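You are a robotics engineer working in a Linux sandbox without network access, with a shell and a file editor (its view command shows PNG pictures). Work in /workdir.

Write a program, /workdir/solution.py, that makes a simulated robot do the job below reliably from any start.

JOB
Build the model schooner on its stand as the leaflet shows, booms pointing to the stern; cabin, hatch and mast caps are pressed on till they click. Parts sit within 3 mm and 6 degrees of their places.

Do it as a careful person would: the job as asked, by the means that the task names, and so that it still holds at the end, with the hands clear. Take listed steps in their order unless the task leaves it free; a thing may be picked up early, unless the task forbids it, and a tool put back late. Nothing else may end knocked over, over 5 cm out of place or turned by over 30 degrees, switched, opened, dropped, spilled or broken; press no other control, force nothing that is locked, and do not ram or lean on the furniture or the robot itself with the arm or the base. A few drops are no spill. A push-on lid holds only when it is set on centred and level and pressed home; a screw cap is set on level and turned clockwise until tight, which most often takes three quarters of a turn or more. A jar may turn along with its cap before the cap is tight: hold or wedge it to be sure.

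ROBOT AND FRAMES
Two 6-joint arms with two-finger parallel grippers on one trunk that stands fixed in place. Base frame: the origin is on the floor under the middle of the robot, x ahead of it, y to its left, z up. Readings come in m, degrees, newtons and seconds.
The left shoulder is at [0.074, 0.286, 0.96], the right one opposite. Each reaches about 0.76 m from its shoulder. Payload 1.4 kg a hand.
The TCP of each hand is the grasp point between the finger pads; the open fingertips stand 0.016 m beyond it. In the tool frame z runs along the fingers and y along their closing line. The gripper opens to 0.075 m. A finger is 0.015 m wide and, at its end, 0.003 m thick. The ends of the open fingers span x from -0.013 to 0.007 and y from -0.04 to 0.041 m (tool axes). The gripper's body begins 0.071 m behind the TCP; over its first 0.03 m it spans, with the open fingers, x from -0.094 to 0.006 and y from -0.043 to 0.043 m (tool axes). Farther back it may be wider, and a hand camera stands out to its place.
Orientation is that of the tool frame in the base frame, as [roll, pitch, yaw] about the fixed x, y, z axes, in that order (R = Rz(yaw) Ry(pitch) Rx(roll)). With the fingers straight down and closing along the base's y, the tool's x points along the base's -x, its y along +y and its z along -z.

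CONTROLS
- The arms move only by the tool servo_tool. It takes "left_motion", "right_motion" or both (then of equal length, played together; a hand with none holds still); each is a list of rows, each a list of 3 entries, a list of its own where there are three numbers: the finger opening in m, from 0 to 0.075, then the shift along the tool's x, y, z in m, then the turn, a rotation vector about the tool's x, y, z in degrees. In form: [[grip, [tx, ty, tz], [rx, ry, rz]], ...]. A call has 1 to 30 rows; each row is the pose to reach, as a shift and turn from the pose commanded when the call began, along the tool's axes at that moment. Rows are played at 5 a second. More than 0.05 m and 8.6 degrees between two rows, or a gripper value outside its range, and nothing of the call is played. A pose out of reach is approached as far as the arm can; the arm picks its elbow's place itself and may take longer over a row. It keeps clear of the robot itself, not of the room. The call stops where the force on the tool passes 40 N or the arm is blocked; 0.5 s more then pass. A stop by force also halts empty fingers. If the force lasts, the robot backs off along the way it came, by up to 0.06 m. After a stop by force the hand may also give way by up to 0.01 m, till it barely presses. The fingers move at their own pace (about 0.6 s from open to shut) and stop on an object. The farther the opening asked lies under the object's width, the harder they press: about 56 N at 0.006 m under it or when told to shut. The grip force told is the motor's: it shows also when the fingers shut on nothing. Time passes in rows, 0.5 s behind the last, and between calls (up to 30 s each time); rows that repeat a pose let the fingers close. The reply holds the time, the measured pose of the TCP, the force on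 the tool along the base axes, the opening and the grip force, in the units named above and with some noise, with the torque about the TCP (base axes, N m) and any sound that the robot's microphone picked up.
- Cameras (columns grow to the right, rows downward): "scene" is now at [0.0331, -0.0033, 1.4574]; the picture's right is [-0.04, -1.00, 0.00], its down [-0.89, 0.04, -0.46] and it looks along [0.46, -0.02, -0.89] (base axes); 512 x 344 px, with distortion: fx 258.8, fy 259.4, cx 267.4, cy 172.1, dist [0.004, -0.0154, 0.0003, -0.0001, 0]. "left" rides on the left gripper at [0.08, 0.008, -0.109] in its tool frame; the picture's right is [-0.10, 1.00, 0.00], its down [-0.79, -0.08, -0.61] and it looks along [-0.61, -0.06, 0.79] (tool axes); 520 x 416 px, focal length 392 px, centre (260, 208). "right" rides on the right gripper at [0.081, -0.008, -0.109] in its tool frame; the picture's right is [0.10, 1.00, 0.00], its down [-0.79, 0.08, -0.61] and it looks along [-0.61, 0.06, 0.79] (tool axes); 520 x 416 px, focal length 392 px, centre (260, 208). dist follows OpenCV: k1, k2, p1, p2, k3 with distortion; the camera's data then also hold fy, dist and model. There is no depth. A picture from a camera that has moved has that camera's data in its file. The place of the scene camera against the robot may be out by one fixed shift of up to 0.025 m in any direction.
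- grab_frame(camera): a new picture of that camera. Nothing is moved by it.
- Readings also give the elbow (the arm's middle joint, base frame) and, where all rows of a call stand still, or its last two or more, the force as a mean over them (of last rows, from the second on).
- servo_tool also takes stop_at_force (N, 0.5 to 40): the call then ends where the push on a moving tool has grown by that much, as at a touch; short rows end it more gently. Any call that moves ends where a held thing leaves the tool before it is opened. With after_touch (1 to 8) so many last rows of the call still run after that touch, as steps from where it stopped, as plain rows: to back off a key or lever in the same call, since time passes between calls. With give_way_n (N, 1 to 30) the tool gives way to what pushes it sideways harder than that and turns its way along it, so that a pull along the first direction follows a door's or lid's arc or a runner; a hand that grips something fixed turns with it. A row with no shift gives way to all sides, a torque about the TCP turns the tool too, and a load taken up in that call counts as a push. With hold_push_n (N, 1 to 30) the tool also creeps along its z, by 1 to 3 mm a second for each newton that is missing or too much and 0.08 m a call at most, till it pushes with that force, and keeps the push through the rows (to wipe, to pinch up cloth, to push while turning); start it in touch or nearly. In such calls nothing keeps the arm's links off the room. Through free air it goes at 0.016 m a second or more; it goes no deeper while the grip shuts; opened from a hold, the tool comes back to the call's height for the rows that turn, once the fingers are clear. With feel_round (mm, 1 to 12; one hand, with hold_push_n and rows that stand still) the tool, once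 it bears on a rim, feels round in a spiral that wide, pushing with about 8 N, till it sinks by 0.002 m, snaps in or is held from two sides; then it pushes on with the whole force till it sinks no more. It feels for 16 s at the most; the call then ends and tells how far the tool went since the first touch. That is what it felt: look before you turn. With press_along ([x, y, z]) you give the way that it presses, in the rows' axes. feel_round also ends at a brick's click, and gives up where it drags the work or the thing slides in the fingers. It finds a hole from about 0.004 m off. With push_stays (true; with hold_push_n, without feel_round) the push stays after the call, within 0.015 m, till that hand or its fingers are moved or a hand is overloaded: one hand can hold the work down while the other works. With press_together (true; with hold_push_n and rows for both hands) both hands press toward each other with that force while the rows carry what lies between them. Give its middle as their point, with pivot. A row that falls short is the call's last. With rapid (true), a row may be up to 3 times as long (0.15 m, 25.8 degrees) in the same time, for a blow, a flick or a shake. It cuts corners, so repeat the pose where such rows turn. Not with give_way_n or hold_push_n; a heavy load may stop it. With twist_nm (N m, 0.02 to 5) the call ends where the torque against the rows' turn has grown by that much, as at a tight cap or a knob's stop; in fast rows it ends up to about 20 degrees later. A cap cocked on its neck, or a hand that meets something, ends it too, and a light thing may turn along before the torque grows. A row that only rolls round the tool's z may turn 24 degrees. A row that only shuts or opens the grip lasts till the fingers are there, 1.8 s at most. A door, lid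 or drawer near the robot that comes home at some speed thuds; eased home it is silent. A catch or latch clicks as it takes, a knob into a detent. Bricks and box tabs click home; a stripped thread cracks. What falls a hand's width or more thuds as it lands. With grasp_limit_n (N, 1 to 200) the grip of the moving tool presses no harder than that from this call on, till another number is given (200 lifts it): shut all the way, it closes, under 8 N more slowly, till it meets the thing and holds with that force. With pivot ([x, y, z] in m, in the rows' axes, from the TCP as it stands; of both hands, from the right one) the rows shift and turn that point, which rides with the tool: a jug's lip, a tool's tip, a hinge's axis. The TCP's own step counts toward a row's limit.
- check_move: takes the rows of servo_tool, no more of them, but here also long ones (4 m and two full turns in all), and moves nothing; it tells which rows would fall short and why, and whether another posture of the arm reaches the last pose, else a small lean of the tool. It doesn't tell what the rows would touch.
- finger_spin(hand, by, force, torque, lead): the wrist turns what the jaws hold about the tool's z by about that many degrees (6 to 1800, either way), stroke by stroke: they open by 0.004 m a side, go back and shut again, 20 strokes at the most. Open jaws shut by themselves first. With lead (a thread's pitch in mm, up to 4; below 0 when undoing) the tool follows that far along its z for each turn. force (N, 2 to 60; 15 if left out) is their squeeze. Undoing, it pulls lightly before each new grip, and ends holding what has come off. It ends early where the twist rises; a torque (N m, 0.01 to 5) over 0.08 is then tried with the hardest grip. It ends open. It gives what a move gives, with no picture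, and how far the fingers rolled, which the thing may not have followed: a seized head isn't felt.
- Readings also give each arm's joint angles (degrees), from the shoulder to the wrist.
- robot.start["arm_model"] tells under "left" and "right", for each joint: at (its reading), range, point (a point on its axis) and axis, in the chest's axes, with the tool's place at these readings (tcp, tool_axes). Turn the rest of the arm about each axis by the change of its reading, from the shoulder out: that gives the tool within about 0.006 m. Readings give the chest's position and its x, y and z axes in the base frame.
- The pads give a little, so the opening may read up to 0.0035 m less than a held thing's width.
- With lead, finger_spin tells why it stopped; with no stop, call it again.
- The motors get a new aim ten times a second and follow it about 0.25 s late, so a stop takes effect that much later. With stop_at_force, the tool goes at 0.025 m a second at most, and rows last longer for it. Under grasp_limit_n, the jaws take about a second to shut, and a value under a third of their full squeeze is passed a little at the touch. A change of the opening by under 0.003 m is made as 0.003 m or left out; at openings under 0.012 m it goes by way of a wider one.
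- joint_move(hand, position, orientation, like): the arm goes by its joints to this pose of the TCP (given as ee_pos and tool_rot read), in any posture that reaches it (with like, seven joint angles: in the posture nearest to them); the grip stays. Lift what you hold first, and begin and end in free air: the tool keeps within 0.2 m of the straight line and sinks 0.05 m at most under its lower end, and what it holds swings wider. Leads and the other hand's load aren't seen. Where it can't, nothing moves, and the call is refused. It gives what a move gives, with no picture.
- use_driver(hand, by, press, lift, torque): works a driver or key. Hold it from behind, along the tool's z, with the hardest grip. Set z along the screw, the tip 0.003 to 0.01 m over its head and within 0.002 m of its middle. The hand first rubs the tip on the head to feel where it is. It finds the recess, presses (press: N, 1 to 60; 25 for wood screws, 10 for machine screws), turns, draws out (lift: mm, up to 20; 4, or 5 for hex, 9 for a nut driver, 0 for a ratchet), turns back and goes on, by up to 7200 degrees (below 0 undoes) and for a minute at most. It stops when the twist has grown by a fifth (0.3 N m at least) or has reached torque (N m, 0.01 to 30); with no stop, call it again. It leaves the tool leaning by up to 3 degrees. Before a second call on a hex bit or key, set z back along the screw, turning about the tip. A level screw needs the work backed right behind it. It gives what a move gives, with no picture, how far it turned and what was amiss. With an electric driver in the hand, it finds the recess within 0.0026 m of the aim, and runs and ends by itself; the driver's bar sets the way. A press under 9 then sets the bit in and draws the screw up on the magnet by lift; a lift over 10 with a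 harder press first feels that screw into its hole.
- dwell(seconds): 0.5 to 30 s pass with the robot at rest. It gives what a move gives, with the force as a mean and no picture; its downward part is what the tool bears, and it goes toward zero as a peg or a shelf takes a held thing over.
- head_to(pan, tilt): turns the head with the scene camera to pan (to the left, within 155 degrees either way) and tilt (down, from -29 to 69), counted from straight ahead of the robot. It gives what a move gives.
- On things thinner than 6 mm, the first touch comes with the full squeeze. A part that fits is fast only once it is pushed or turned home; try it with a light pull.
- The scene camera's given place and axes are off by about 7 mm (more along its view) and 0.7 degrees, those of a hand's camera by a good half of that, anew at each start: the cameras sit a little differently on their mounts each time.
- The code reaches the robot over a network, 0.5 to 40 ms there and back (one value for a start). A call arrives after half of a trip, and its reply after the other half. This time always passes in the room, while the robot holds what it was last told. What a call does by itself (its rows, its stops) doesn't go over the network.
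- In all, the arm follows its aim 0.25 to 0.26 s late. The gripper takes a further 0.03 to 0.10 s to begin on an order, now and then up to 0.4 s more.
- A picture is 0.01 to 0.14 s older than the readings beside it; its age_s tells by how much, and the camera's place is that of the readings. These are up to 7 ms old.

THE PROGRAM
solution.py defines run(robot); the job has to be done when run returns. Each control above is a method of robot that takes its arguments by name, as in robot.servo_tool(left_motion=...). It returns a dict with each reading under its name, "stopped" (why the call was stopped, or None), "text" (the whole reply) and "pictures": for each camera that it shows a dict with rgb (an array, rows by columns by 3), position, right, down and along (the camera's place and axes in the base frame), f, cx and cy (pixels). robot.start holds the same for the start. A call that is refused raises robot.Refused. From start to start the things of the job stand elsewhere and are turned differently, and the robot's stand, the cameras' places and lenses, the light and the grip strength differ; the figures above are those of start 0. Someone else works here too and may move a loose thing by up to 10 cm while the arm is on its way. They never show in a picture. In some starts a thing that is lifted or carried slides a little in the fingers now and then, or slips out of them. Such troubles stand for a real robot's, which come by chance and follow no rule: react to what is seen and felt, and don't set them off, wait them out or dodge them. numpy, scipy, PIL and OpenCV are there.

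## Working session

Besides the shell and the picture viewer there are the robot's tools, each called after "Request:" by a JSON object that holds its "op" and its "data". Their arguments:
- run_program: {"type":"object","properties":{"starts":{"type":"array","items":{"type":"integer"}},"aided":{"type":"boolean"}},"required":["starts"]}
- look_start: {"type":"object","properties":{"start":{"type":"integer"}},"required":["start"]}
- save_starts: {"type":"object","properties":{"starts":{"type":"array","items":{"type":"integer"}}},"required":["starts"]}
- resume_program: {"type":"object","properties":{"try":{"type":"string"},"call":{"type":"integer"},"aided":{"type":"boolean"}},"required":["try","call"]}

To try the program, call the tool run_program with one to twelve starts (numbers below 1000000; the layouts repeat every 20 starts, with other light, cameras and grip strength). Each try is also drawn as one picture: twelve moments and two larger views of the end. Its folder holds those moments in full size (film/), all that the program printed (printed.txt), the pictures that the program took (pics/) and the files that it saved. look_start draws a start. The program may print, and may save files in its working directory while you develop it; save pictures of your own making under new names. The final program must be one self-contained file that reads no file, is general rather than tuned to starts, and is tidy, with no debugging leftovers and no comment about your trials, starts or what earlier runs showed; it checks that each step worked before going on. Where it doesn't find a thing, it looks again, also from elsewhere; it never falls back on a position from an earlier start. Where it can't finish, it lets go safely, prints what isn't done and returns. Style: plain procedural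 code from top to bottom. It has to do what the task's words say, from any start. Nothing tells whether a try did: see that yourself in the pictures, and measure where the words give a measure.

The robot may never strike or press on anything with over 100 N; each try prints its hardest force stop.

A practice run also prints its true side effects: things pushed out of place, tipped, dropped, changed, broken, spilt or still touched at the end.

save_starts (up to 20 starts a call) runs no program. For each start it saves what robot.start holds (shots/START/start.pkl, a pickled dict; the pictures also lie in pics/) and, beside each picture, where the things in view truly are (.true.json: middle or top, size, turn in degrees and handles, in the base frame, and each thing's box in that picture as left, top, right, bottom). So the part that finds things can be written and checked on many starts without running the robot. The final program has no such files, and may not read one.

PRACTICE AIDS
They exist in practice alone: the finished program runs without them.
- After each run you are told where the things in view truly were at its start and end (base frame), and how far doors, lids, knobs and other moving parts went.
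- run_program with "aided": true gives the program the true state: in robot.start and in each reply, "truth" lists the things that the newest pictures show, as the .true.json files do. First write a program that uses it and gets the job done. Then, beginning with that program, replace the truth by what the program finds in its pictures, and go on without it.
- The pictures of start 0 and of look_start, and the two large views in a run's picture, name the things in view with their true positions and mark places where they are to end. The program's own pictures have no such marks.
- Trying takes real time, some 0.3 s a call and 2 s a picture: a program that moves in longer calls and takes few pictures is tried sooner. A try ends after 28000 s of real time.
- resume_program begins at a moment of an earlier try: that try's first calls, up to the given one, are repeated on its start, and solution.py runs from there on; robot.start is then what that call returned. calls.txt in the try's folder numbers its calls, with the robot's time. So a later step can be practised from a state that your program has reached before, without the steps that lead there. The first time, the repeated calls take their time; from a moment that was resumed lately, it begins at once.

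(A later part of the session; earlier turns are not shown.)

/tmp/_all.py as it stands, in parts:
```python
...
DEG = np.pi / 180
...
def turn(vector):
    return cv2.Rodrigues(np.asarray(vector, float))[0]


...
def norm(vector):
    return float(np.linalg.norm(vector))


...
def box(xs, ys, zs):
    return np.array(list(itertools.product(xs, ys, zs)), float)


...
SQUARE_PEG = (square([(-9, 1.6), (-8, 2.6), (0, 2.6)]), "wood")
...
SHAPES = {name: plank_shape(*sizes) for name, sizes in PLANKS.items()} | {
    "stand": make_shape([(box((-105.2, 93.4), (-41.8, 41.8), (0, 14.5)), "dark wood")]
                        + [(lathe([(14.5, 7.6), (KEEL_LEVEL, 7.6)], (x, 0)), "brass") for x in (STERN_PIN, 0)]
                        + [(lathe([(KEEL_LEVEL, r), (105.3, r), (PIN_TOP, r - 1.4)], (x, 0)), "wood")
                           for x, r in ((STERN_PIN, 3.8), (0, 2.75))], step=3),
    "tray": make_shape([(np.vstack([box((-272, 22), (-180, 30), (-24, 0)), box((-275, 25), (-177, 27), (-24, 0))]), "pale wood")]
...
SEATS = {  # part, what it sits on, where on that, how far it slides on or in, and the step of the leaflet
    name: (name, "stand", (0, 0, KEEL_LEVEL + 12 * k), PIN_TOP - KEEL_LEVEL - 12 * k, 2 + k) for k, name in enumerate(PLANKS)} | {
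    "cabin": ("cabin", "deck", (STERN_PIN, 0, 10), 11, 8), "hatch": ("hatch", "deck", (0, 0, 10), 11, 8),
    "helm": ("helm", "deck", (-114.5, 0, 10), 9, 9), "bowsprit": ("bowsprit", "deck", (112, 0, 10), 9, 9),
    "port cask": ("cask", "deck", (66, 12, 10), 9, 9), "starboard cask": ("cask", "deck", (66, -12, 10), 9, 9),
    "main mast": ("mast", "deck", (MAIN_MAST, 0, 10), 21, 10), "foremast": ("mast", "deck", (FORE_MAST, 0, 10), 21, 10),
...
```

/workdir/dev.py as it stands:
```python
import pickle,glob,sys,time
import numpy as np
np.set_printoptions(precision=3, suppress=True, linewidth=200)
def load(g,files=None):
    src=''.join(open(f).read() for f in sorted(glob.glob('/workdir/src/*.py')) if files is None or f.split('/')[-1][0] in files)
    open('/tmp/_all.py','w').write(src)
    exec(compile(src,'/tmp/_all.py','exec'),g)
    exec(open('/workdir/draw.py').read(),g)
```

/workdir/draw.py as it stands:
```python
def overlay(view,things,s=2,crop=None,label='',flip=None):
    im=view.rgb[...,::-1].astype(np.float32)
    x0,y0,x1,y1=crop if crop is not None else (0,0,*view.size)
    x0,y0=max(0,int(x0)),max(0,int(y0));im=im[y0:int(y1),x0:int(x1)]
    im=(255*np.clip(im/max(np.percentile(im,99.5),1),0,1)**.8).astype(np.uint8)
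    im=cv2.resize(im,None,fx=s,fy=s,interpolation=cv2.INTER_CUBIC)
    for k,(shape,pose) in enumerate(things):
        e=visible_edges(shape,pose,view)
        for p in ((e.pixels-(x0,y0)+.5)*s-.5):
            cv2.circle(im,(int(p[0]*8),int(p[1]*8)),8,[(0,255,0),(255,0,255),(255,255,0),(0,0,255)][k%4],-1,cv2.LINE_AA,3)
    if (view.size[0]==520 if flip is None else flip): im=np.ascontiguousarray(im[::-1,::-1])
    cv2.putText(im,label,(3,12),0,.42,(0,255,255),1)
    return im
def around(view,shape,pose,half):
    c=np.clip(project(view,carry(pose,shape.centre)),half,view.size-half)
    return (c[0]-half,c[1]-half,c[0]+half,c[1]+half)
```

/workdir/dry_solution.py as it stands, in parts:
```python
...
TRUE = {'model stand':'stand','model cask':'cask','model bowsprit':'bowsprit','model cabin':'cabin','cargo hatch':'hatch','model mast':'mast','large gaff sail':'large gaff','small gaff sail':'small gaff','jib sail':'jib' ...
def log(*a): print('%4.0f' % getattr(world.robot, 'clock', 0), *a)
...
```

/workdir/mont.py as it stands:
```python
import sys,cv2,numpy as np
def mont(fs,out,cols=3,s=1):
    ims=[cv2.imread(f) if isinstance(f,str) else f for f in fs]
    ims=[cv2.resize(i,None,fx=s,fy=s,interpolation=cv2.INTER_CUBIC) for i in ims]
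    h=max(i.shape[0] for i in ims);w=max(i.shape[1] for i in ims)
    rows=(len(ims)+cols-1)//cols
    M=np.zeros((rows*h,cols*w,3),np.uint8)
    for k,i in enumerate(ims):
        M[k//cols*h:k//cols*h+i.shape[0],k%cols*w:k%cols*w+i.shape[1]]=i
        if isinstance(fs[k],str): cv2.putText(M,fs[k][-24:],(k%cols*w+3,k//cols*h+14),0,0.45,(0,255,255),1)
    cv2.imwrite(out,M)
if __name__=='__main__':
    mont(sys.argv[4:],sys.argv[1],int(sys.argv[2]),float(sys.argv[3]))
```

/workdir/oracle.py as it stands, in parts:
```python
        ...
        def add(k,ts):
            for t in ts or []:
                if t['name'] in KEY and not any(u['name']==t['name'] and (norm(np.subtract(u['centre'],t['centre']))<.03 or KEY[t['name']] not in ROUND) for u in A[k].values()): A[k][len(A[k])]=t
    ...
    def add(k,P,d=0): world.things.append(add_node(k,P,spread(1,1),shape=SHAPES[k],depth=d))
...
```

```bash
cd /workdir; cat src/e_world.py
```

```text
# ---------------------------------------------------------------- what is known: one Kalman filter over all poses

world = Record()
ARM_ERRORS = np.array([[1.5, 1.5, 1.5, 4, 2.5, 2.5],  # joint offsets in degrees
                       [0.01, 0.05, 0.1, 0.8, 1.5, 2],  # flex in degrees per newton metre
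                       [0.03, 0.03, 0.02, 0.03, 0.03, 0.03],  # backlash
                       [0.08, 0.08, 0.08, 0.14, 0.14, 0.14]]) * DEG  # a rest that drifts with the posture
USUAL_ERRORS = np.array([[0, 0, 0, -1, 0, 0], [0, 0.03, 0.03, 0.5, 0.9, 0.6], [-0.148, -0.055, -0.02, 0, -0.04, -0.035], [0] * 6]) * DEG
MOUNT_DOUBT = spread((3.5, 3.5, 7.5), 0.4)


def add_node(name, local, doubt, parent=None, **more):
    """A pose that rides on its parent's; the filter holds its error as a nudge along the parent's axes."""
    slots = len(world.covariance) + np.arange(len(doubt))
    world.covariance = block_diag(world.covariance, doubt)
    world.nodes.append(Record(name=name, local=local, parent=parent, slots=slots, effect=np.eye(6), **more))
    return world.nodes[-1]


def pose_of(node):
    return np.eye(4) if node is None else pose_of(node.parent) @ node.local


def slopes_of(node, point):
    """How the filter's unknowns nudge the node about this point, along the base axes."""
    slopes = np.zeros((6, len(world.covariance)))
    while node is not None:
        above = pose_of(node.parent)
        slopes[:, node.slots] = lever(point - carry(above, node.local[:3, 3])) @ both(above[:3, :3]) @ node.effect
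        node = node.parent
    return slopes


def doubt_between(node, reference, point):
    slopes = slopes_of(node, point) - slopes_of(reference, point)
    return slopes @ world.covariance @ slopes.T


def learn(node, reference, information, pull):
    """Takes in a measurement of the node against the reference: its information and its pull on the node."""
    point = pose_of(node)[:3, 3]
    slopes = slopes_of(node, point) - slopes_of(reference, point)
    shared = world.covariance @ slopes.T
    gain = shared @ np.linalg.inv(np.eye(6) + information @ slopes @ shared)
    change = gain @ pull
    world.covariance -= gain @ information @ shared.T
    world.covariance = (world.covariance + world.covariance.T) / 2
    for each in world.nodes:
        if each.name in HANDS:
            each.errors += change[each.slots].reshape(4, 6)
            update_arm(each)
        else:
            each.local = nudged(each.local, change[each.slots])


def attach(node, parent):
    """From now on the node rides on this parent."""
    pose, above = pose_of(node), pose_of(parent)
    change = np.eye(len(world.covariance))
    change[node.slots] = both(above[:3, :3].T) @ (slopes_of(node, pose[:3, 3]) - slopes_of(parent, pose[:3, 3]))
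    world.covariance = change @ world.covariance @ change.T
    node.parent, node.local = parent, inverse(above) @ pose


def loosen(node, doubt, about=None):
    """Allows for an unknown nudge of the node, given along the axes and about the origin of a pose."""
    about = pose_of(node) if about is None else about
    into = both(pose_of(node.parent)[:3, :3].T) @ lever(pose_of(node)[:3, 3] - about[:3, 3]) @ both(about[:3, :3])
    world.covariance[np.ix_(node.slots, node.slots)] += into @ doubt @ into.T


def shake(arm):
    """Allows for an arm being less well known than it seemed."""
    world.covariance[arm.slots[:6], arm.slots[:6]] += (0.25 * ARM_ERRORS[0]) ** 2


def reset(node, parent, local, doubt):
    world.covariance[node.slots, :] = world.covariance[:, node.slots] = 0
    world.covariance[np.ix_(node.slots, node.slots)] = doubt
    node.parent, node.local = parent, local


def error_terms(arm, q):
    return np.array([np.ones(6), joint_effects(q)[1], np.where(arm.forward, 1, -1), np.ones(6)])


def update_arm(arm):
    """The true joint angles and tool pose that follow from the arm's reading."""
    arm.q = arm.reading + (arm.errors * arm.terms).sum(0)
    arm.local = link_poses(np.eye(4), arm.q)[6]


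def note_reading(arm, tool):
    reading = joints_for(SHOULDERS[arm.name], tool)
    moved, arm.reading = norm(reading - arm.reading), reading
    kept, drift = np.exp(-moved / (30 * DEG)) * (0.95 if moved > 0.3 * DEG else 1), arm.slots[18:]
    arm.errors[3] *= kept
    world.covariance[drift, :] *= kept
    world.covariance[:, drift] *= kept
    world.covariance[drift, drift] += (1 - kept ** 2) * ARM_ERRORS[3] ** 2
    arm.terms = error_terms(arm, reading)
    update_arm(arm)
    arm.effect = np.tile(joint_effects(arm.q)[0], 4) * arm.terms.ravel()


def read_tool(reply, hand):
    return frame(reply[hand + "_ee_pos"], Rotation.from_euler("xyz", reply[hand + "_tool_rot"], degrees=True).as_matrix())


def note_reply(reply):
    for hand, arm in world.arms.items():
        note_reading(arm, read_tool(reply, hand))
        arm.width = reply[hand + "_width"]
    return reply


def begin(robot):
    vars(world).update(robot=robot, covariance=np.zeros((0, 0)), nodes=[], things=[], lost=[], arms={}, fitted={},
                       fixtures={"platform": PLATFORM}, reserved=[], head=None, clicks=0, failures=0, random=np.random.default_rng(1))
    for hand in HANDS:
        tool = read_tool(robot.start, hand)
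        base = add_node("shoulder", shifted(SHOULDERS[hand], (-0.013, 0, 0.004)), spread(14, 0.15))
        arm = add_node(hand, np.eye(4), np.diag(ARM_ERRORS.ravel() ** 2), base, errors=USUAL_ERRORS.copy(),
                       reading=joints_for(SHOULDERS[hand], tool), command=tool, opening=OPEN, synced=False,
                       forward=np.ones(6, bool), trim=np.zeros(6), trims=0)
        axes = both(camera_mount(hand)[:3, :3])
        arm.camera = add_node("camera", camera_mount(hand), axes @ MOUNT_DOUBT @ axes.T, arm, casts=[],
                              given=inverse(tool) @ make_view(robot.start["pictures"][hand]).pose)
        world.arms[hand] = arm
    note_reply(robot.start)


def add_thing(name, local, doubt, parent=None, socket=None):
    """A thing of the kit; its socket is the hole or pin that it is in or on, and misses counts the views that lacked it."""
    world.things.append(add_node(name, local, doubt, parent, shape=SHAPES[name], socket=socket, misses=0,
                                 confirmed=False, clicked=False))
    return world.things[-1]


def forget(thing):
    world.lost.append(Record(name=thing.name, shape=thing.shape, local=pose_of(thing), parent=None))
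    world.things = [other for other in world.things if not rides_on(other, thing)]
    world.fitted = {seat: part for seat, part in world.fitted.items() if part in world.things}


def named(name):
    return [thing for thing in world.things if thing.name == name]


def rides_on(node, other):
    return node is not None and (node is other or rides_on(node.parent, other))


def middle_of(thing):
    return carry(pose_of(thing), thing.shape.centre)


def arm_bodies(arm, q=None, opening=None):
    """An arm's bodies as (shape, pose) pairs: fingers, palm, motor, links and camera."""
    poses = link_poses(arm.parent.local, arm.q if q is None else q)
    return (gripper(poses[6], arm.width if opening is None else opening) + [(MOTOR, poses[6])]
            + [(shape, poses[link]) for link, shape in LINKS.items()] + [(CAMERA_STALK[arm.name], poses[6])])


def placed(things):
    return [(thing.shape, pose_of(thing)) for thing in things]


def snapshot():
    return world.covariance.copy(), [(node, node.local, vars(node).get("errors", np.zeros(0)).copy()) for node in world.nodes]


def restore(saved):
    world.covariance = saved[0].copy()
    for node, local, errors in saved[1]:
        node.local = local
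        if node.name in HANDS:
            node.errors = errors.copy()
            update_arm(node)


# ---------------------------------------------------------------- looking

def aim_view(view, without=()):
    """Gives the view its present pose and all that may block its sight."""
    view.pose = pose_of(view.camera)
    view.robot = [body for arm in world.arms.values() for body in arm_bodies(arm)[:3 if view.camera is arm.camera else None]]
    view.blockers = view.robot + placed(thing for thing in world.things if thing not in without)
    return view


def balance(view):
    """Takes the camera's colour cast out of a view; it is learnt from the bare table."""
    places = box(np.linspace(0.25, 0.6, 15), np.linspace(-0.45, 0.45, 40), [TABLE])
    pixels = project(view, places[in_sight(view, places)])
    if len(pixels) > 50 and len(view.camera.casts) < 7:
        view.camera.casts.append(np.median(-np.diff(np.log(pixels_at(view.image, pixels[None])[0] + 12)), 0) - PALETTE["table"][:2])
    red, blue = np.median(view.camera.casts, 0).clip(-0.12, 0.12) if view.camera.casts else (0, 0)
    view.image = (view.image + 12) * np.exp(np.float32([-red, 0, blue])) - 12
    return view


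def take_picture(arm):
    view = make_view(world.robot.grab_frame(camera=arm.name)["pictures"][arm.name])
    note_reading(arm, view.pose @ inverse(arm.camera.given))
    view.camera = arm.camera
    return balance(aim_view(view))


def scene_picture():
    view = make_view(world.robot.grab_frame(camera="scene")["pictures"]["scene"])
    world.head = view.camera = world.head or add_node("head", view.pose, spread(15, 0.8), casts=[])
    return balance(aim_view(view))


def fit_noise(view, shape, pose):
    """The error that a fit can't know of; most of it is in the distance from the camera."""
    middle, noise = carry(pose, shape.centre), spread(0.08, 0.2)
    noise[:3, :3] += 0.006 ** 2 * np.outer(middle - view.pose[:3, 3], middle - view.pose[:3, 3])
    return lever(pose[:3, 3] - middle) @ noise @ lever(pose[:3, 3] - middle).T


def evidence(fit, pose, noise, trust=1.0):
    """A fit's information and its pull on this pose, weakened by that noise."""
    damping = trust * np.linalg.inv(np.eye(6) + trust * fit.information @ noise)
    return damping @ fit.information, damping @ (fit.pull + fit.information @ step_between(pose, fit.pose))


def slid(view, pose, shape, pixels):
    """The pose shifted by that many pixels in the picture."""
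    distance = (carry(pose, shape.centre) - view.pose[:3, 3]) @ view.pose[:3, 2]
    return shifted(pose, view.pose[:3, :2] @ pixels * distance / view.focal)


def search_starts(view, shape, pose, root, edges, moves, reach):
    """Poses to start a fit from: stepped along the doubt that changes the outline most, then slid to suit the picture."""
    shifts = np.linalg.lstsq(edges.normals, moves, rcond=0.05)[0]
    _, sizes, modes = np.linalg.svd((moves - edges.normals @ shifts) / len(moves) ** 0.5, full_matrices=False)
    pixels = np.dstack(np.meshgrid(*[np.arange(-reach, reach + 1)] * 2))
    unlikely = (pixels @ np.linalg.inv(shifts @ shifts.T + 4 * np.eye(2)) * pixels).sum(2)
    count, found = min(int(sizes[0]), 7), []
    for amount in np.arange(-count, count + 1) * 2.5 / max(count, 1):
        turned = nudged(pose, root @ modes[0] * amount)
        turned = slid(view, turned, shape, -shifts @ modes[0] * amount)
        scores = shift_scores(view, visible_edges(shape, turned, view), reach) - 0.004 * (unlikely + amount ** 2)
        found.append((scores.max(), amount, slid(view, turned, shape, peak_of(scores) - reach)))
    return [start for _, _, start in sorted(found, reverse=True)[:3]]


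def measure(view, thing):
    """Fits a thing where it is expected. Returns the fit, or None where too little of it is in sight."""
    aim_view(view, [thing])
    shape, pose = thing.shape, pose_of(thing)
    edges = visible_edges(shape, pose, view)
    if edges.weights.sum() < 10:
        return None
    noise = fit_noise(view, shape, pose)
    doubt = doubt_between(thing, view.camera, pose[:3, 3]) + noise
    root = np.linalg.cholesky(doubt)
    moves = edge_slopes(view, pose, shape.points[edges.index], edges.normals) @ root
    reach = int(min(3 * np.linalg.norm(moves, axis=1).max() + 2, 80))
    starts = [pose] + (search_starts(view, shape, pose, root, edges, moves, reach) if reach > 7 else [])
    fits = [rate(fit_shape(shape, pose, view, doubt, (min(reach, 6), 3, 2) if reach > 3 else (3, 2), start), shape, view) for start in starts]
    for fit in fits:
        fit.surprise = norm(np.linalg.solve(root, step_between(pose, fit.pose))) ** 2
    fit = max(fits, key=lambda fit: fit.score - 0.004 * fit.surprise)
    fit.good = fit.surprise < 40 and fit.support > 0.22 and fit.score > np.interp(reach, (5, 25), (0.4, 0.6 + 4 / (fit.count + 10)))
    if fit.good:
        learn(thing, view.camera, *evidence(fit, pose, noise, 0.3))
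    return fit


def measure_all(view, things):
    """Measures these things, the plainest first. An unsure camera tries several to begin with and keeps the best outcome."""
    amounts = {thing: visible_edges(thing.shape, pose_of(thing), aim_view(view, [thing])).weights.sum() for thing in things}
    order = [thing for thing in sorted(amounts, key=amounts.get, reverse=True) if amounts[thing] >= 10]
    unsure = [thing for thing in order if np.trace(doubt_between(thing, view.camera, middle_of(thing))[:3, :3]) > 0.008 ** 2]
    before, outcomes = snapshot(), []
    for first in unsure[:4] or order[:1]:
        restore(before)
        fits = {thing: measure(view, thing) for thing in sorted(order, key=lambda thing: thing is not first)}
        fits = {thing: fit for thing, fit in fits.items() if fit}
        outcomes.append((sum(fit.score * fit.count for fit in fits.values() if fit.good), len(outcomes), fits, snapshot()))
    _, _, fits, after = max(outcomes, default=(0, 0, {}, before))
    restore(after)
    return fits


def mean_score(fits):
    return sum(fit.score * fit.count for fit in fits.values()) / max(1, sum(fit.count for fit in fits.values()))


def measure_or_allow(view, things, allow, gain):
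    """Measures these things, and again with a mishap allowed for if they don't suit the view well.

    Returns the fits, and whether the mishap is taken to have happened: for that it has to suit the view better by the gain."""
    before = snapshot()
    fits, after = measure_all(view, things), snapshot()
    if fits and mean_score(fits) < 1.2 - 3 * gain:
        restore(before)
        allow()
        wider = measure_all(view, things)
        amount = sum(fit.count for fit in wider.values() if fit.good)
        if amount and mean_score(wider) > mean_score(fits) + gain + 600 * gain ** 2 / amount:
            log("  slipped", "ARM" if gain > 0.1 else things[0].name, round(mean_score(fits), 2), round(mean_score(wider), 2), step_between(dict((n, l) for n, l, _ in after[1])[things[0]], things[0].local) * (1000, 1000, 1000, 57, 57, 57))  #D
            return wider, True
        restore(after)
    return fits, False


def study(view, *slips):
    """Measures all that a view shows. The camera's arm may be off, and each slip, (thing, doubt, about), may have happened."""
    groups = [[thing for thing in world.things if rides_on(thing, slip[0]) and not any(rides_on(thing, later[0]) for later in slips[k + 1:])]
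              for k, slip in enumerate(slips)]
    steady = [thing for thing in world.things if thing.name != "leaflet" and not any(thing in group for group in groups)]
    view.fits, _ = measure_or_allow(view, steady, lambda: shake(view.camera.parent), 0.22)
    for slip, group in zip(slips, groups):
        before = pose_of(slip[0])
        fits, slipped = measure_or_allow(view, group, lambda: loosen(*slip), 0.05)
        view.fits |= fits
        if slipped and slip[0].name == "stand" and norm(step_between(before, pose_of(slip[0]))[:3]) > 2 * MM:
            shake(view.camera.parent)
    for thing, fit in view.fits.items():
        thing.misses = 0 if fit.good else thing.misses + (fit.count > 20 and fit.score < 0.4)
    return aim_view(view)


def look(arm, *slips):
    return study(take_picture(arm), *slips)


def shows(view, thing):
    return thing in view.fits and bool(view.fits[thing].good)


def lacks(view, thing):
    return thing in view.fits and view.fits[thing].count > 20 and view.fits[thing].score < 0.3


def calibrate_mount(arm):
    """Finds the camera's place on its hand from the outline of the open fingers. Returns the view."""
    view, tool, fits = take_picture(arm), pose_of(arm), []
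    view.blockers, into = [(PALM, tool)], lever(tool[:3, 3] - view.pose[:3, 3]) @ both(view.pose[:3, :3])
    for distance in np.arange(-20, 21, 4) * MM:
        start = shifted(tool, view.pose[:3, 2] * distance)
        shift = peak_of(shift_scores(view, visible_edges(OPEN_FINGERS, start, view), 48)) - 48
        start = shifted(start, view.pose[:3, :2] @ shift * 0.13 / view.focal)
        fits.append(fit_shape(OPEN_FINGERS, tool, view, into @ MOUNT_DOUBT @ into.T, (10, 6, 3, 2, 2), start))
    fit = max(fits, key=lambda fit: fit.support)
    log("  mount", arm.name, round(fit.support, 2), step_between(tool, fit.pose)[:3] * 1000)  #D
    if fit.support > 0.56:
        learn(arm, arm.camera, *evidence(fit, tool, spread(0.25, 0.2)))
    return aim_view(view)
```

```bash
cd /workdir; export OMP_NUM_THREADS=1 OPENBLAS_NUM_THREADS=1; python shv.py 1.2 3 016_start164 288 293 301 302 304 311
```

```text
(no output)
```

View /workdir/v/a.png

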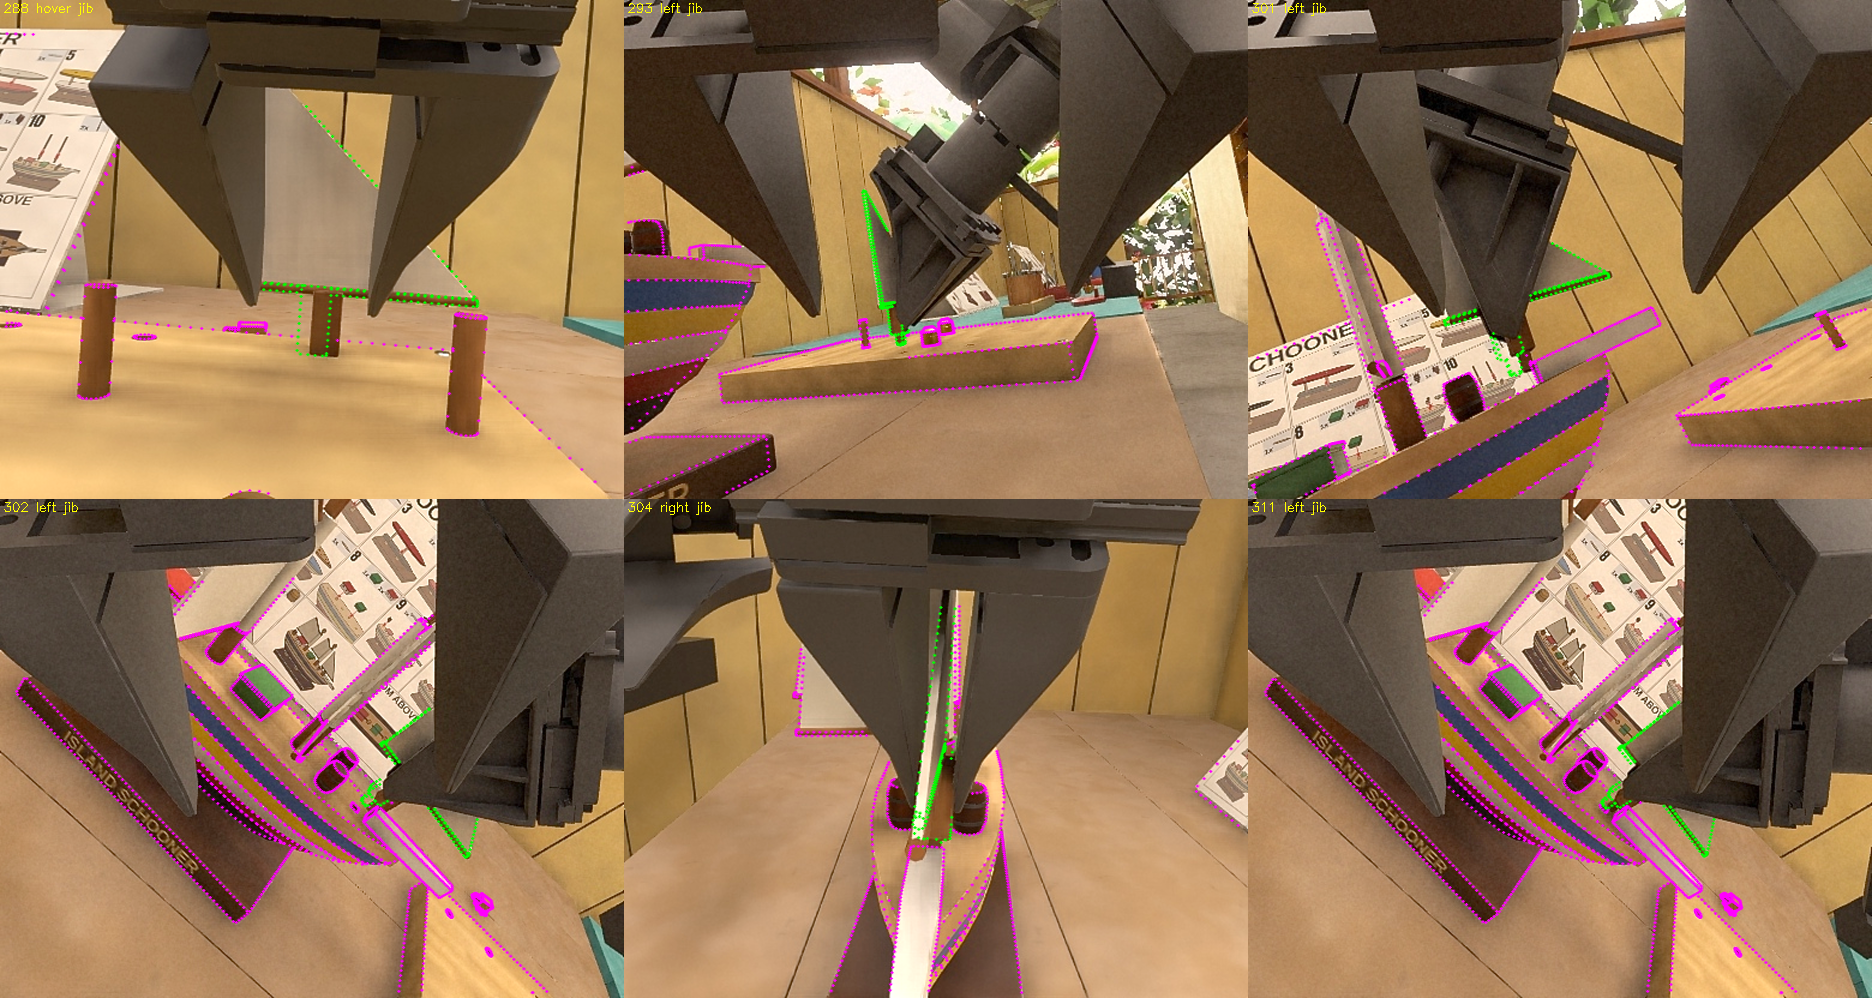

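```bash
cd /workdir; export OMP_NUM_THREADS=1 OPENBLAS_NUM_THREADS=1; cat bun2.py | head -60; head -30 bun3.py; cat > t70.py <<'E'
import dev;dev.load(globals());from dev import *
import collections
acc=collections.defaultdict(list);sizes=collections.defaultdict(set)
for f in glob.glob('runs/016*/log.pkl'):
    for e in pickle.load(open(f,'rb')):
        T=e['reply'].get('truth') if e['call']=='grab_frame' else None
        if not T: continue
        d=[t for t in T if t['name']=='model deck' and abs(t['centre'][2]-.833)<.002]
        for t in T: sizes[t['name']].add(tuple(t.get('size',())))
        if not d: continue
        R=turn(Z*d[0]['yaw']*DEG)
        for t in T:
            if t['name'] not in TRUE: continue
            c=R.T@(np.array(t['centre'])-d[0]['centre'])*1000+SHAPES['deck'].centre*1000
            for seat,(n,b,p,_,_) in SEATS.items():
                if n==TRUE[t['name']] and b=='deck' and t['tilt']<2:
                    o=c-p-SHAPES[n].centre*1000
                    if abs(o[2])<1.6 and norm(o)<7: acc[seat].append(o)
for k,v in acc.items(): print(k,len(v),np.mean(v,0).round(2))
for k,v in sizes.items():
    if k in TRUE: print(k,v,(np.ptp(SHAPES[TRUE[k]].corners,axis=0)*1000).round(1))
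E
python t70.py
```

```text
"""per-picture bundle over logged shots: global shape parameters, free pose for each rigid group"""
import sys;sys.argv,ARG=sys.argv[:1],sys.argv[1:]
from shv import *
import shv;globals().update({k:v for k,v in vars(shv).items() if not k.startswith('__')})
from scipy.spatial import cKDTree
import re,os
def oval(x,y,z,rx,ry,c,n=Z):
    p,n=ring_mark((0,0,0),1,n,c);return p*(rx,ry,1)+(x,y,z),n
def B_plank(name):
    u,t,th,col,holes=PLANKS[name]
    def f(p):
        b=np.r_[p[6:10],1,p[10:15]]
        out=[(s+a*l,side*w*bm/2,z) for a,w in zip(STATIONS,b) for side in(-1,1) for (s,l,bm),z in((p[:3],0),(p[3:6],th))]
        return make_shape([(np.array(out),col)],[oval(p[15+3*k],h[1],th,p[16+3*k],p[17+3*k],h[3]) for k,h in enumerate(holes)],step=4)
    return f,[*u,*t,*BEAMS[:4],*BEAMS[5:]]+[v for h in holes for v in(h[0],h[2],h[2])],[2]*6+[.03]*9+[.01,1,1,.01,1,1]+[1]*(3*len(holes)-6)
def B_stand(p):
    x0,x1,W,H,cr,ch,r1,r2,top,c,sp,cx=p
    return make_shape([(box((x0,x1),(-W,W),(0,H)),'a')]+[(lathe([(H,cr),(ch,cr)],(x,0)),'b') for x in(sp,0)]+[(lathe([(ch,r),(top-c,r),(top,r-cx)],(x,0)),'c') for x,r in((sp,r1),(0,r2))],step=3)
M={n:B_plank(n) for n in PLANKS};M['stand']=(B_stand,[-105.5,93.5,41.8,14.8,7.6,27,3.8,2.75,107.8,2.3,-72,1.4],[2]*10+[.01,1])
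def B_house(p,ports=()):
    L,W,H,l,w,h,hr=p
    return make_shape([(box((-l/2,l/2),(-w/2,w/2),(0,h)),'a'),(box((-L/2,L/2),(-W/2,W/2),(h,H)),'b' if ports else 'a')],[ring_mark((x,s*w/2,8.5),2.4,s*Y) for x in ports for s in(1,-1)]+[ring_mark((0,0,0),hr,-Z)])
M['cabin']=(lambda p:B_house(p,(-8,8)),[37.8,33.5,17.8,35.8,31.7,15.3,3.7],[.02,1,1,1,1,1,1]);M['hatch']=(B_house,[27.5,31.3,12.8,25.5,29.5,11,2.9],[1,.02,1,1,1,1,1])
P={k:np.array(m[1],float) for k,m in M.items()};P0={k:v.copy() for k,v in P.items()}
shots=[]
for d in sorted(glob.glob('runs/015_*')):
    S=pickle.load(open(d+'/shots.pkl','rb'));last={}
    for s in S:
        if s['hand']=='scene' or s['what'].startswith('insp'):continue
        if s['hand'] in last and norm(step_between(last[s['hand']],s['pose'])[:3])<.03:continue
        last[s['hand']]=s['pose'];s['run']=d;shots.append(s)
print(len(shots));level=KEEL_LEVEL
def groups(s):
    st=[p for n,p,_ in s['things'] if n=='stand'];G=[];ship=[]
    for i,(n,p,_) in enumerate(s['things']):
        if n not in M:continue
        if st and (n=='stand' or n in PLANKS and norm(step_between(st[0]@frame(Z*SEATS[n][2][2]*MM),p)[:3])<.001): ship.append((i,n))
        else: G.append(Record(members=[(i,n)],pose=p,guess=p,ship=False))
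    if ship: G.append(Record(members=ship,pose=st[0],guess=st[0],ship=True))
    return [g for g in G if norm(g.pose[:3,3]-s['pose'][:3,3])<.4]
for it in range(3):
    SH={k:M[k][0](P[k]) for k in M};off={};n=1;D={}
    for k in M:
        off[k]=n;n+=len(P[k]);sh=SH[k];D[k]=[]
        for i in range(len(P[k])):
            e=.0008 if M[k][2][i]==.03 else .03
            q=P[k].copy();q[i]+=e;s2=M[k][0](q);key=lambda s:np.hstack([s.points/MM,3*(s.first+s.second)])
            j=cKDTree(key(s2)).query(key(sh))[1];d=s2.points[j]-sh.points;d-=(d*sh.tangents).sum(1)[:,None]*sh.tangents
            d[np.linalg.norm(d,axis=1)>.08*MM]=0;D[k].append(d/e)
        D[k]=np.array(D[k])
    H=np.zeros((n,n));g=np.zeros(n);sup={k:[] for k in M}
    for s in shots:
        v=shot_view(s);s.setdefault('G',None);s['G']=s['G'] or groups(s)
        for G in s['G']:
            data=[]
            for i,k in G.members:
                loc=frame(Z*(SEATS[k][2][2]-KEEL_LEVEL+level)*MM) if G.ship and k!='stand' else np.eye(4)
                v.blockers=v.own+[(SHAPES[a],p) for j,(a,p,_) in enumerate(s['things']) if j!=i]
                e=visible_edges(SH[k],G.pose@loc,v)
                if e.weights.sum()>8:data.append((k,loc,e,*edge_candidates(v,e,5 if it==0 else 3)))
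"""per-picture bundle over logged shots: global shape parameters, free pose for each rigid group"""
import sys;sys.argv,ARG=sys.argv[:1],sys.argv[1:]
from shv import *
import shv;globals().update({k:v for k,v in vars(shv).items() if not k.startswith('__')})
from scipy.spatial import cKDTree
import re,os
def oval(x,y,z,rx,ry,c,n=Z):
    p,n=ring_mark((0,0,0),1,n,c);return p*(rx,ry,1)+(x,y,z),n
def B_plank(name):
    u,t,th,col,holes=PLANKS[name]
    def f(p):
        b=np.r_[p[6:10],1,p[10:15]]
        out=[(s+a*l,side*w*bm/2,z) for a,w in zip(STATIONS,b) for side in(-1,1) for (s,l,bm),z in((p[:3],0),(p[3:6],th))]
        return make_shape([(np.array(out),col)],[oval(p[15+3*k],h[1],th,p[16+3*k],p[17+3*k],h[3]) for k,h in enumerate(holes)],step=4)
    return f,[*u,*t,*BEAMS[:4],*BEAMS[5:]]+[v for h in holes for v in(h[0],h[2],h[2])],[2]*6+[.03]*9+[.01,1,1,.01,1,1]+[1]*(3*len(holes)-6)
def B_stand(p):
    x0,x1,W,H,cr,ch,r1,r2,top,c,sp,cx=p
    return make_shape([(box((x0,x1),(-W,W),(0,H)),'a')]+[(lathe([(H,cr),(ch,cr)],(x,0)),'b') for x in(sp,0)]+[(lathe([(ch,r),(top-c,r),(top,r-cx)],(x,0)),'c') for x,r in((sp,r1),(0,r2))],step=3)
M={n:B_plank(n) for n in PLANKS};M['stand']=(B_stand,[-105.5,93.5,41.8,14.8,7.6,27,3.8,2.75,107.8,2.3,-72,1.4],[2]*10+[.01,1])
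def B_house(p,ports=()):
    L,W,H,l,w,h,hr=p
    return make_shape([(box((-l/2,l/2),(-w/2,w/2),(0,h)),'a'),(box((-L/2,L/2),(-W/2,W/2),(h,H)),'b' if ports else 'a')],[ring_mark((x,s*w/2,8.5),2.4,s*Y) for x in ports for s in(1,-1)]+[ring_mark((0,0,0),hr,-Z)])
M['cabin']=(lambda p:B_house(p,(-8,8)),[37.8,33.5,17.8,35.8,31.7,15.3,3.7],[.02,1,1,1,1,1,1]);M['hatch']=(B_house,[27.5,31.3,12.8,25.5,29.5,11,2.9],[1,.02,1,1,1,1,1])

def cl(c,t): return np.array([(x,y,z) for x,z in c for y in(-t,t)]),'cloth'
def B_gaff(p):
    r,H,boom,peak,height,t,bz,br,bl,gz,gr,gx,gh,hr,bz2=p
    return make_shape([(lathe([(0,r),(H,r)]),'cloth'),cl([(-5,bz),(-boom,bz2),(-peak,height),(-5,gz)],t),(rod((-6,0,bz),(-bl,0,bz2),br),'wood'),(rod((-6,0,gz),(-gx,0,gh),gr),'wood')],[ring_mark((0,0,H),hr),ring_mark((0,0,0),hr,-Z)],step=2.5)
def B_jib(p):
    a,b,H,x0,x1,xt,zt,t,bx0,bx1,bz,br=pTraceback (most recent call last):
  File "/workdir/t70.py", line 13, in <module>
    if t['name'] not in TRUE: continue
                        ^^^^
NameError: name 'TRUE' is not defined
```

```bash
cd /workdir; export OMP_NUM_THREADS=1 OPENBLAS_NUM_THREADS=1; sed -n '30,50p' bun3.py | cut -c1-420; sed -i "2a exec([l for l in open('devlog.py') if l.startswith('TRUE')][0])" t70.py; python t70.py
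```

```text
    a,b,H,x0,x1,xt,zt,t,bx0,bx1,bz,br=p
    return make_shape([(box((-a,a),(-b,b),(0,H)),'wood'),SQUARE_PEG,cl([(x0,24.9),(x1,24.9),(xt,zt)],t),(rod((bx0,0,bz),(bx1,0,bz),br),'wood')],step=2.5)
def B_mast(p):
    R,C,r,T,c,cx=p
    return make_shape([(lathe([(0,R),(C,R)]),'wood'),(lathe([(-21,2.7),(-19.5,3.75),(0,3.75)]),'wood'),(lathe([(C,r),(T-c,r),(T,r-cx)]),'wood')])
M={'large gaff':(B_gaff,[6.85,77.6,88,65.3,103.8,1.1,3.4,1.3,89,72.4,1.85,65.3,103.8,4,3.4],[1,1]+[1]*6+[.1]+[1]*6),
 'small gaff':(B_gaff,[6.85,77.6,58,43,94.8,1.1,3.4,1.3,59,72.4,1.85,43,94.8,4,3.4],[1,.1]+[1]*13),
 'jib':(B_jib,[5.4,5.4,25,-23.3,59,-29.3,112,1.1,-24,59.5,24,1.3],[1]*9+[.1,1,1]),
 'mast':(B_mast,[6.25,26.3,3.75,127.7,1.4,1.35],[1,1,1,.02,1,1])}
P={k:np.array(m[1],float) for k,m in M.items()};P0={k:v.copy() for k,v in P.items()}
shots=[]
for d in sorted(glob.glob('runs/015_*')):
    S=pickle.load(open(d+'/shots.pkl','rb'));last={}
    for s in S:
        if s['hand']=='scene':continue
        if s['hand'] in last and norm(step_between(last[s['hand']],s['pose'])[:3])<.03:continue
        last[s['hand']]=s['pose'];s['run']=d;shots.append(s)
print(len(shots));level=KEEL_LEVEL
def groups(s):
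    st=[p for n,p,_ in s['things'] if n=='stand'];G=[];ship=[]
    for i,(n,p,_) in enumerate(s['things']):
cabin 601 [ 0.6  -0.08  1.1 ]
hatch 230 [ 1.11 -0.06  0.6 ]
bowsprit 886 [ 0.02  0.22 -0.56]
port cask 1069 [-0.04  0.16 -0.05]
starboard cask 810 [ 0.05  0.18 -0.09]
main mast 165 [ 0.22 -0.1  -0.35]
helm 804 [-0.54  0.39 -0.2 ]
foremast 195 [ 0.16 -0.07 -0.35]
jib 233 [-4.44  0.25 -0.53]
model stand {(0.2, 0.085, 0.108)} [198.6  83.6 107.2]
black keel {(0.178, 0.026, 0.012)} [179.7  26.1  12. ]
red hull plank {(0.208, 0.043, 0.012)} [209.8  42.9  12. ]
white hull plank {(0.232, 0.052, 0.012)} [234.   52.7  12. ]
yellow hull plank {(0.25, 0.056, 0.012)} [251.1  56.2  12. ]
blue hull plank {(0.263, 0.058, 0.012)} [264.2  58.4  12. ]
model deck {(0.268, 0.059, 0.01)} [268.  59.  10.]
model helm {(0.014, 0.02, 0.031)} [13.8 20.  31. ]
model cask {(0.014, 0.014, 0.026)} [13.6 13.6 25.7]
model bowsprit {(0.068, 0.01, 0.019)} [67.9 10.1 18.9]
jib sail {(0.089, 0.011, 0.121)} [ 88.8  10.8 121. ]
model mast {(0.013, 0.013, 0.149)} [ 12.4  12.4 148.7]
large gaff sail {(0.097, 0.014, 0.107)} [ 95.8  13.6 105.4]
small gaff sail {(0.067, 0.014, 0.098)} [65.8 13.6 96.3]
model cabin {(0.038, 0.034, 0.018)} [37.8 33.5 17.8]
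cargo hatch {(0.028, 0.032, 0.013)} [27.5 31.3 12.8]
mast cap {(0.015, 0.015, 0.015)} [14.5 14.5 14.6]
```

```bash
cd /workdir; export OMP_NUM_THREADS=1 OPENBLAS_NUM_THREADS=1; python - <<'E'
s=open('bun3.py').read()
s=s.replace("a,b,H,x0,x1,xt,zt,t,bx0,bx1,bz,br=p","a,b,H,x0,x1,xt,zt,t,bx0,bx1,bz,br,o=p").replace("(box((-a,a),(-b,b),(0,H)),'wood'),SQUARE_PEG,","(box((o-a,o+a),(-b,b),(0,H)),'wood'),(SQUARE_PEG[0]+(o,0,0),'wood'),").replace("-24,59.5,24,1.3],[1]*9+[.1,1,1])","-24,59.5,23.2,1.2,4.44],[1]*9+[.1,1,1,1])").replace("runs/015_*","runs/016_*")
open('bun4.py','w').write(s)
E
time python bun4.py 2>&1 | tail -12 | cut -c1-300
```

```text
1883
0 level 27.0 {'larg': np.float64(0.62), 'smal': np.float64(0.552), 'jib': np.float64(0.608), 'mast': np.float64(0.745)}
1 level 27.0 {'larg': np.float64(0.584), 'smal': np.float64(0.54), 'jib': np.float64(0.608), 'mast': np.float64(0.724)}
2 level 27.0 {'larg': np.float64(0.62), 'smal': np.float64(0.543), 'jib': np.float64(0.612), 'mast': np.float64(0.727)}
large gaff [6.829, 77.497, 88.171, 65.353, 103.726, 0.969, 3.149, 0.674, 89.0, 72.594, 1.904, 65.321, 103.789, 4.109, 3.023]
small gaff [6.841, 77.603, 58.127, 43.13, 94.854, 0.974, 3.503, 1.141, 59.087, 72.376, 1.931, 43.076, 94.791, 4.117, 3.22]
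jib [5.121, 5.201, 24.861, -23.596, 58.744, -29.08, 112.068, 1.045, -23.92, 59.501, 23.121, 1.211, 4.354]
mast [6.253, 26.694, 3.776, 127.7, 1.461, 1.362]
real	0m35.210s
user	0m34.947s
sys	0m0.223s
```

```bash
cd /workdir; F() { cut -c1-140 | grep -v "run in\|grip miss\|TROUBLE $"; }; sed -n '/FITTED hatch/,$p' runs/016_start162/printed.txt | F | head -14; grep THINGS runs/016_start162/printed.txt | head -3; echo; sed -n '/FITTED hatch/,$p' runs/016_start176/printed.txt | F | head -40 | grep -v seen; echo;  sed -n '/FITTED hatch/,$p' runs/016_start175/printed.txt | F | head -52 | grep -v "seen"
```

```text
1345 FITTED hatch
1357   #218 check helm BAD 0.05/0.07/64 s10 deck 0.76/0.99/65 s6 n8
1360   #219 check helm BAD 0.04/0.05/67 s7 deck 0.83/1.07/63 s3 n7
1360   seat helm [0. 0. 0. 0. 0. 0.]
1364   #220 survey n1
1368   #221 survey n0
1373   #222 survey n0
1377   #223 survey n8
1381   #224 survey n5
1383   #225 survey n0
1386   #226 survey n0
1392   #227 survey n7 bad stand
1394   #228 survey n8
1396   #229 survey n8
 322 THINGS missing [] off ('stand', array([ 4, -3,  0])) ('red pl', array([ 5, -4,  0])) ('blue p', array([ 4, -3,  0])) ('yellow', array([ 5, -3,  0])) ('deck', array([ 4, -4,  0])) ('keel', array([ 5, -2,  0])) ('white ', array([ 5, -2,  0])) ('mast', array([ 4, -1,  0])) ('mast', array([ 4, -1,  0])) ('jib', array([ 4, -1, -1])) ('small ', array([4, 0, 1])) ('large ', array([4, 0, 1])) ('cabin', array([ 4, -1,  0])) ('hatch', array([4, 0, 0])) ('bowspr', array([ 4, -1,  0])) ('cap', array([ 4, -1, -1])) ('cap', array([ 4, -1, -1])) ('cask', array([ 5, -3,  0])) ('cask', array([ 4, -1,  0])) ('helm', array([ 5, -1,  1]))
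 848 THINGS missing ['helm', 'mast'] off ('stand', array([ 5, -4,  0])) ('blue p', array([ 3, -4,  0])) ('yellow', array([ 3, -3,  0])) ('deck', array([ 3, -5,  0])) ('white ', array([ 1, -4,  2])) ('mast', array([ 4, -2,  0])) ('small ', array([4, 0, 1])) ('cabin', array([ 4, -2,  0])) ('hatch', array([ 4, -2,  1])) ('cap', array([ 4, -2, -1])) ('cap', array([ 4, -2, -1])) ('cask', array([ 3, -2,  0])) ('cask', array([ 4, -2,  0]))
 876 THINGS missing ['helm'] off ('stand', array([ 5, -4,  0])) ('blue p', array([ 3, -4,  0])) ('yellow', array([ 3, -3,  0])) ('deck', array([ 3, -5,  0])) ('white ', array([ 1, -4,  2])) ('mast', array([ 4, -2,  0])) ('small ', array([4, 0, 1])) ('cabin', array([ 4, -2,  0])) ('hatch', array([ 4, -2,  1])) ('cap', array([ 4, -2, -1])) ('cap', array([ 4, -2, -1])) ('cask', array([ 3, -2,  0])) ('cask', array([ 4, -2,  0])) ('mast', array([ 4, -1,  0]))

1278 FITTED hatch
1278 helm right legs 3 value 14.3 width 10.8 tilt 33 to [ 383.5 -107.4  748.4]
1292   #205 hover helm 0.38/0.62/67 s2 n4 err [ 0 -2  1]
1294   #206 hover helm 0.36/0.59/67 s1 n4 err [ 0 -2  1]
1304   width 10.8 of 10.8 moved [0.6 1.5 1. ]
1305   #207 lifted helm 0.49/0.65/45 s5 n2 err [ 1 -1  1]
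1310   #208 over helm 0.44/0.61/42 s1 n12 err [1 4 0]
1315   put [ 0.4 -0.3  0.1 -0.1 -0.   0.1]
1319   #209 put down helm 0.36/0.61/67 s0 n15 bad keel err [1 3 0]
1319 helm right legs 2 value 9.7 width 10.8 tilt 5 to [446.7 163.7 838. ]
1325   #210 hover helm 0.45/0.72/72 s3 n7 bad red pl err [1 4 0]
1327   #211 hover helm 0.39/0.65/73 s1 n4 err [1 4 0]
1332   width 11.1 of 10.8 moved [-1.5  0.5 -0.5]
1333   #212 lifted helm 0.50/0.69/43 s3 n3 err [0 3 0]
1341   #213 over helm 0.48/0.56/45 s0 deck 0.70/0.86/35 s1 n5 err [6 2 0]
1352   slipped helm 0.63 0.72 [-0.   0.  -0.  -0.3 -0.5 -0. ]
1352   #214 left helm 0.52/0.72/52 s0 deck 0.63/0.82/51 s2 n18 bad bowspr err [6 2 0]
1358   #215 left helm 0.52/0.69/54 s2 deck 0.68/0.90/32 s1 n19 err [6 1 0]
1364   #216 left helm 0.49/0.65/53 s1 deck 0.69/0.91/36 s1 n19 err [6 1 0]
1364   #217 right helm BAD 0.42/0.42/32 s1 deck 0.60/0.67/37 s1 n5 err [6 1 0]
1372   #218 left helm 0.56/0.71/53 s0 deck 0.69/0.95/37 s1 n19 err [ 7  2 -1]
1372   #219 right helm 0.45/0.50/35 s1 deck 0.61/0.72/37 s1 n5 err [ 7  2 -1]
1377   peck 0 0 [-0.7  0.1 -7.9]
1377   #220 left helm 0.44/0.46/37 s2 deck 0.68/0.89/38 s2 n16 err [6 1 0]
1381   down 0 [-0.6 -0.5 -0.2]
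1385 helm left legs 1 value 3.9 width 14.0 tilt 0 to [446.8 163.7 837.9]
1394   slipped helm 0.69 0.77 [-0.4  1.1  0.2  1.5  0.2  1.9]
1394   #222 hover helm 0.48/0.77/56 s5 n5 err [6 1 0]
1396   #223 hover helm 0.39/0.68/56 s3 n5 err [6 1 0]
1401   width 12.6 of 14.0 moved [0.2 0.2 0. ]
1402   slipped helm 0.59 0.68 [ 4.1 -0.5 -6.8  0.7 -1.2  0.9]
1402   #224 lifted helm 0.49/0.68/51 s6 n6 err [ 8 -2 -7]
Trouble: there is no place to put the helm down
Trouble: there is no place to put the helm down

1240 FITTED hatch
1253   #196 check helm BAD 0.05/0.11/67 s13 deck 0.77/1.02/34 s1 n5 err [-141 -150  -96]
1256   #197 check helm BAD 0.08/0.10/66 s1 deck 0.85/1.06/40 s2 n7 err [-141 -150  -96]
1256   seat helm [0. 0. 0. 0. 0. 0.] true [-141.3 -150.2  -96.2] yaw 128 tilt 90
1260   #198 survey n10
1265   #199 survey n15 bad keel
1273   #200 survey n0
1275   #201 survey n0
1279   #202 survey n1
1283   #203 survey n10
1286   #204 survey n0
1291   #205 survey n4
1295   #206 survey n9
1302   #207 survey n8
1304   #208 survey n7
1307   #209 survey n1
1311   #210 survey n0
1315   #211 survey n1
1331   inspect helm [342.   28.3 747.8] #212 #213 helm 0.42/0.73/22 helm 0.33/0.57/11
1331 helm right legs 2 value 15.9 width 14.0 tilt 44 to [ 336.7 -185.   763.9]
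1350   #214 hover helm 0.42/0.74/65 s5 n1 err [6 3 0]
1353   #215 hover helm 0.42/0.72/61 s1 n1 err [6 3 0]
1362   width 12.3 of 14.0 moved [0.9 1.  1.7]
1364   slipped helm 0.77 0.91 [ 2.3  0.2  4.4 -0.2 16.  -0.1]
1364   #216 lifted helm 0.63/0.91/38 s8 n1 err [7 3 2]
1369   #217 over helm 0.54/0.83/39 s1 tray 0.82/1.14/71 s1 n4 err [8 6 1]
1380   #218 right helm 0.54/0.82/39 s1 tray 0.80/1.13/69 s1 n4 err [8 5 1]
1384   peck 0 0 [ 0.7 -2.6 -2.3]
1385   peck 0 2.5 [ 0.1 -1.7 -3.1]
1385   #219 right helm 0.47/0.76/38 s2 tray 0.71/1.04/69 s6 n4 err [8 6 2]
1392   peck 1 0 [-1.3 -1.3 -1.8]
1394   peck 1 2.5 [-1.1 -1.2 -2.4]
1394   #220 right helm 0.50/0.79/38 s2 tray 0.77/1.09/66 s1 n4 err [8 5 3]
1413   peck 2 0 [-0.  -1.  -2.4]
1415   peck 2 2.5 [-0.4 -0.8 -2.8]
1415   #221 right helm 0.45/0.75/38 s1 tray 0.77/1.08/66 s1 n4 err [8 5 3]
1422   peck 3 0 [ 1.7  0.3 -2.3]
1424   peck 3 2.5 [ 1.2  0.4 -3. ]
1424   slipped helm 0.76 0.86 [ 2.2  0.   0.3 -0.3  9.7  0.1]
1424   #222 right helm 0.58/0.86/39 s3 tray 0.78/1.11/67 s1 n4 err [8 7 3]
1438   #223 right helm 0.51/0.80/38 s0 tray 0.84/1.16/69 s2 n4 err [8 6 3]
1442   #224 right helm 0.54/0.82/38 s0 tray 0.80/1.13/69 s1 n4 err [7 6 3]
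1445   peck 4 0 [ 0.1 -0.8 -3.3]
1447   peck 4 2.5 [ 0.4 -0.4 -4.2]
1447   #225 right helm 0.47/0.76/38 s0 tray 0.77/1.08/67 s3 n4 err [8 6 3]
```

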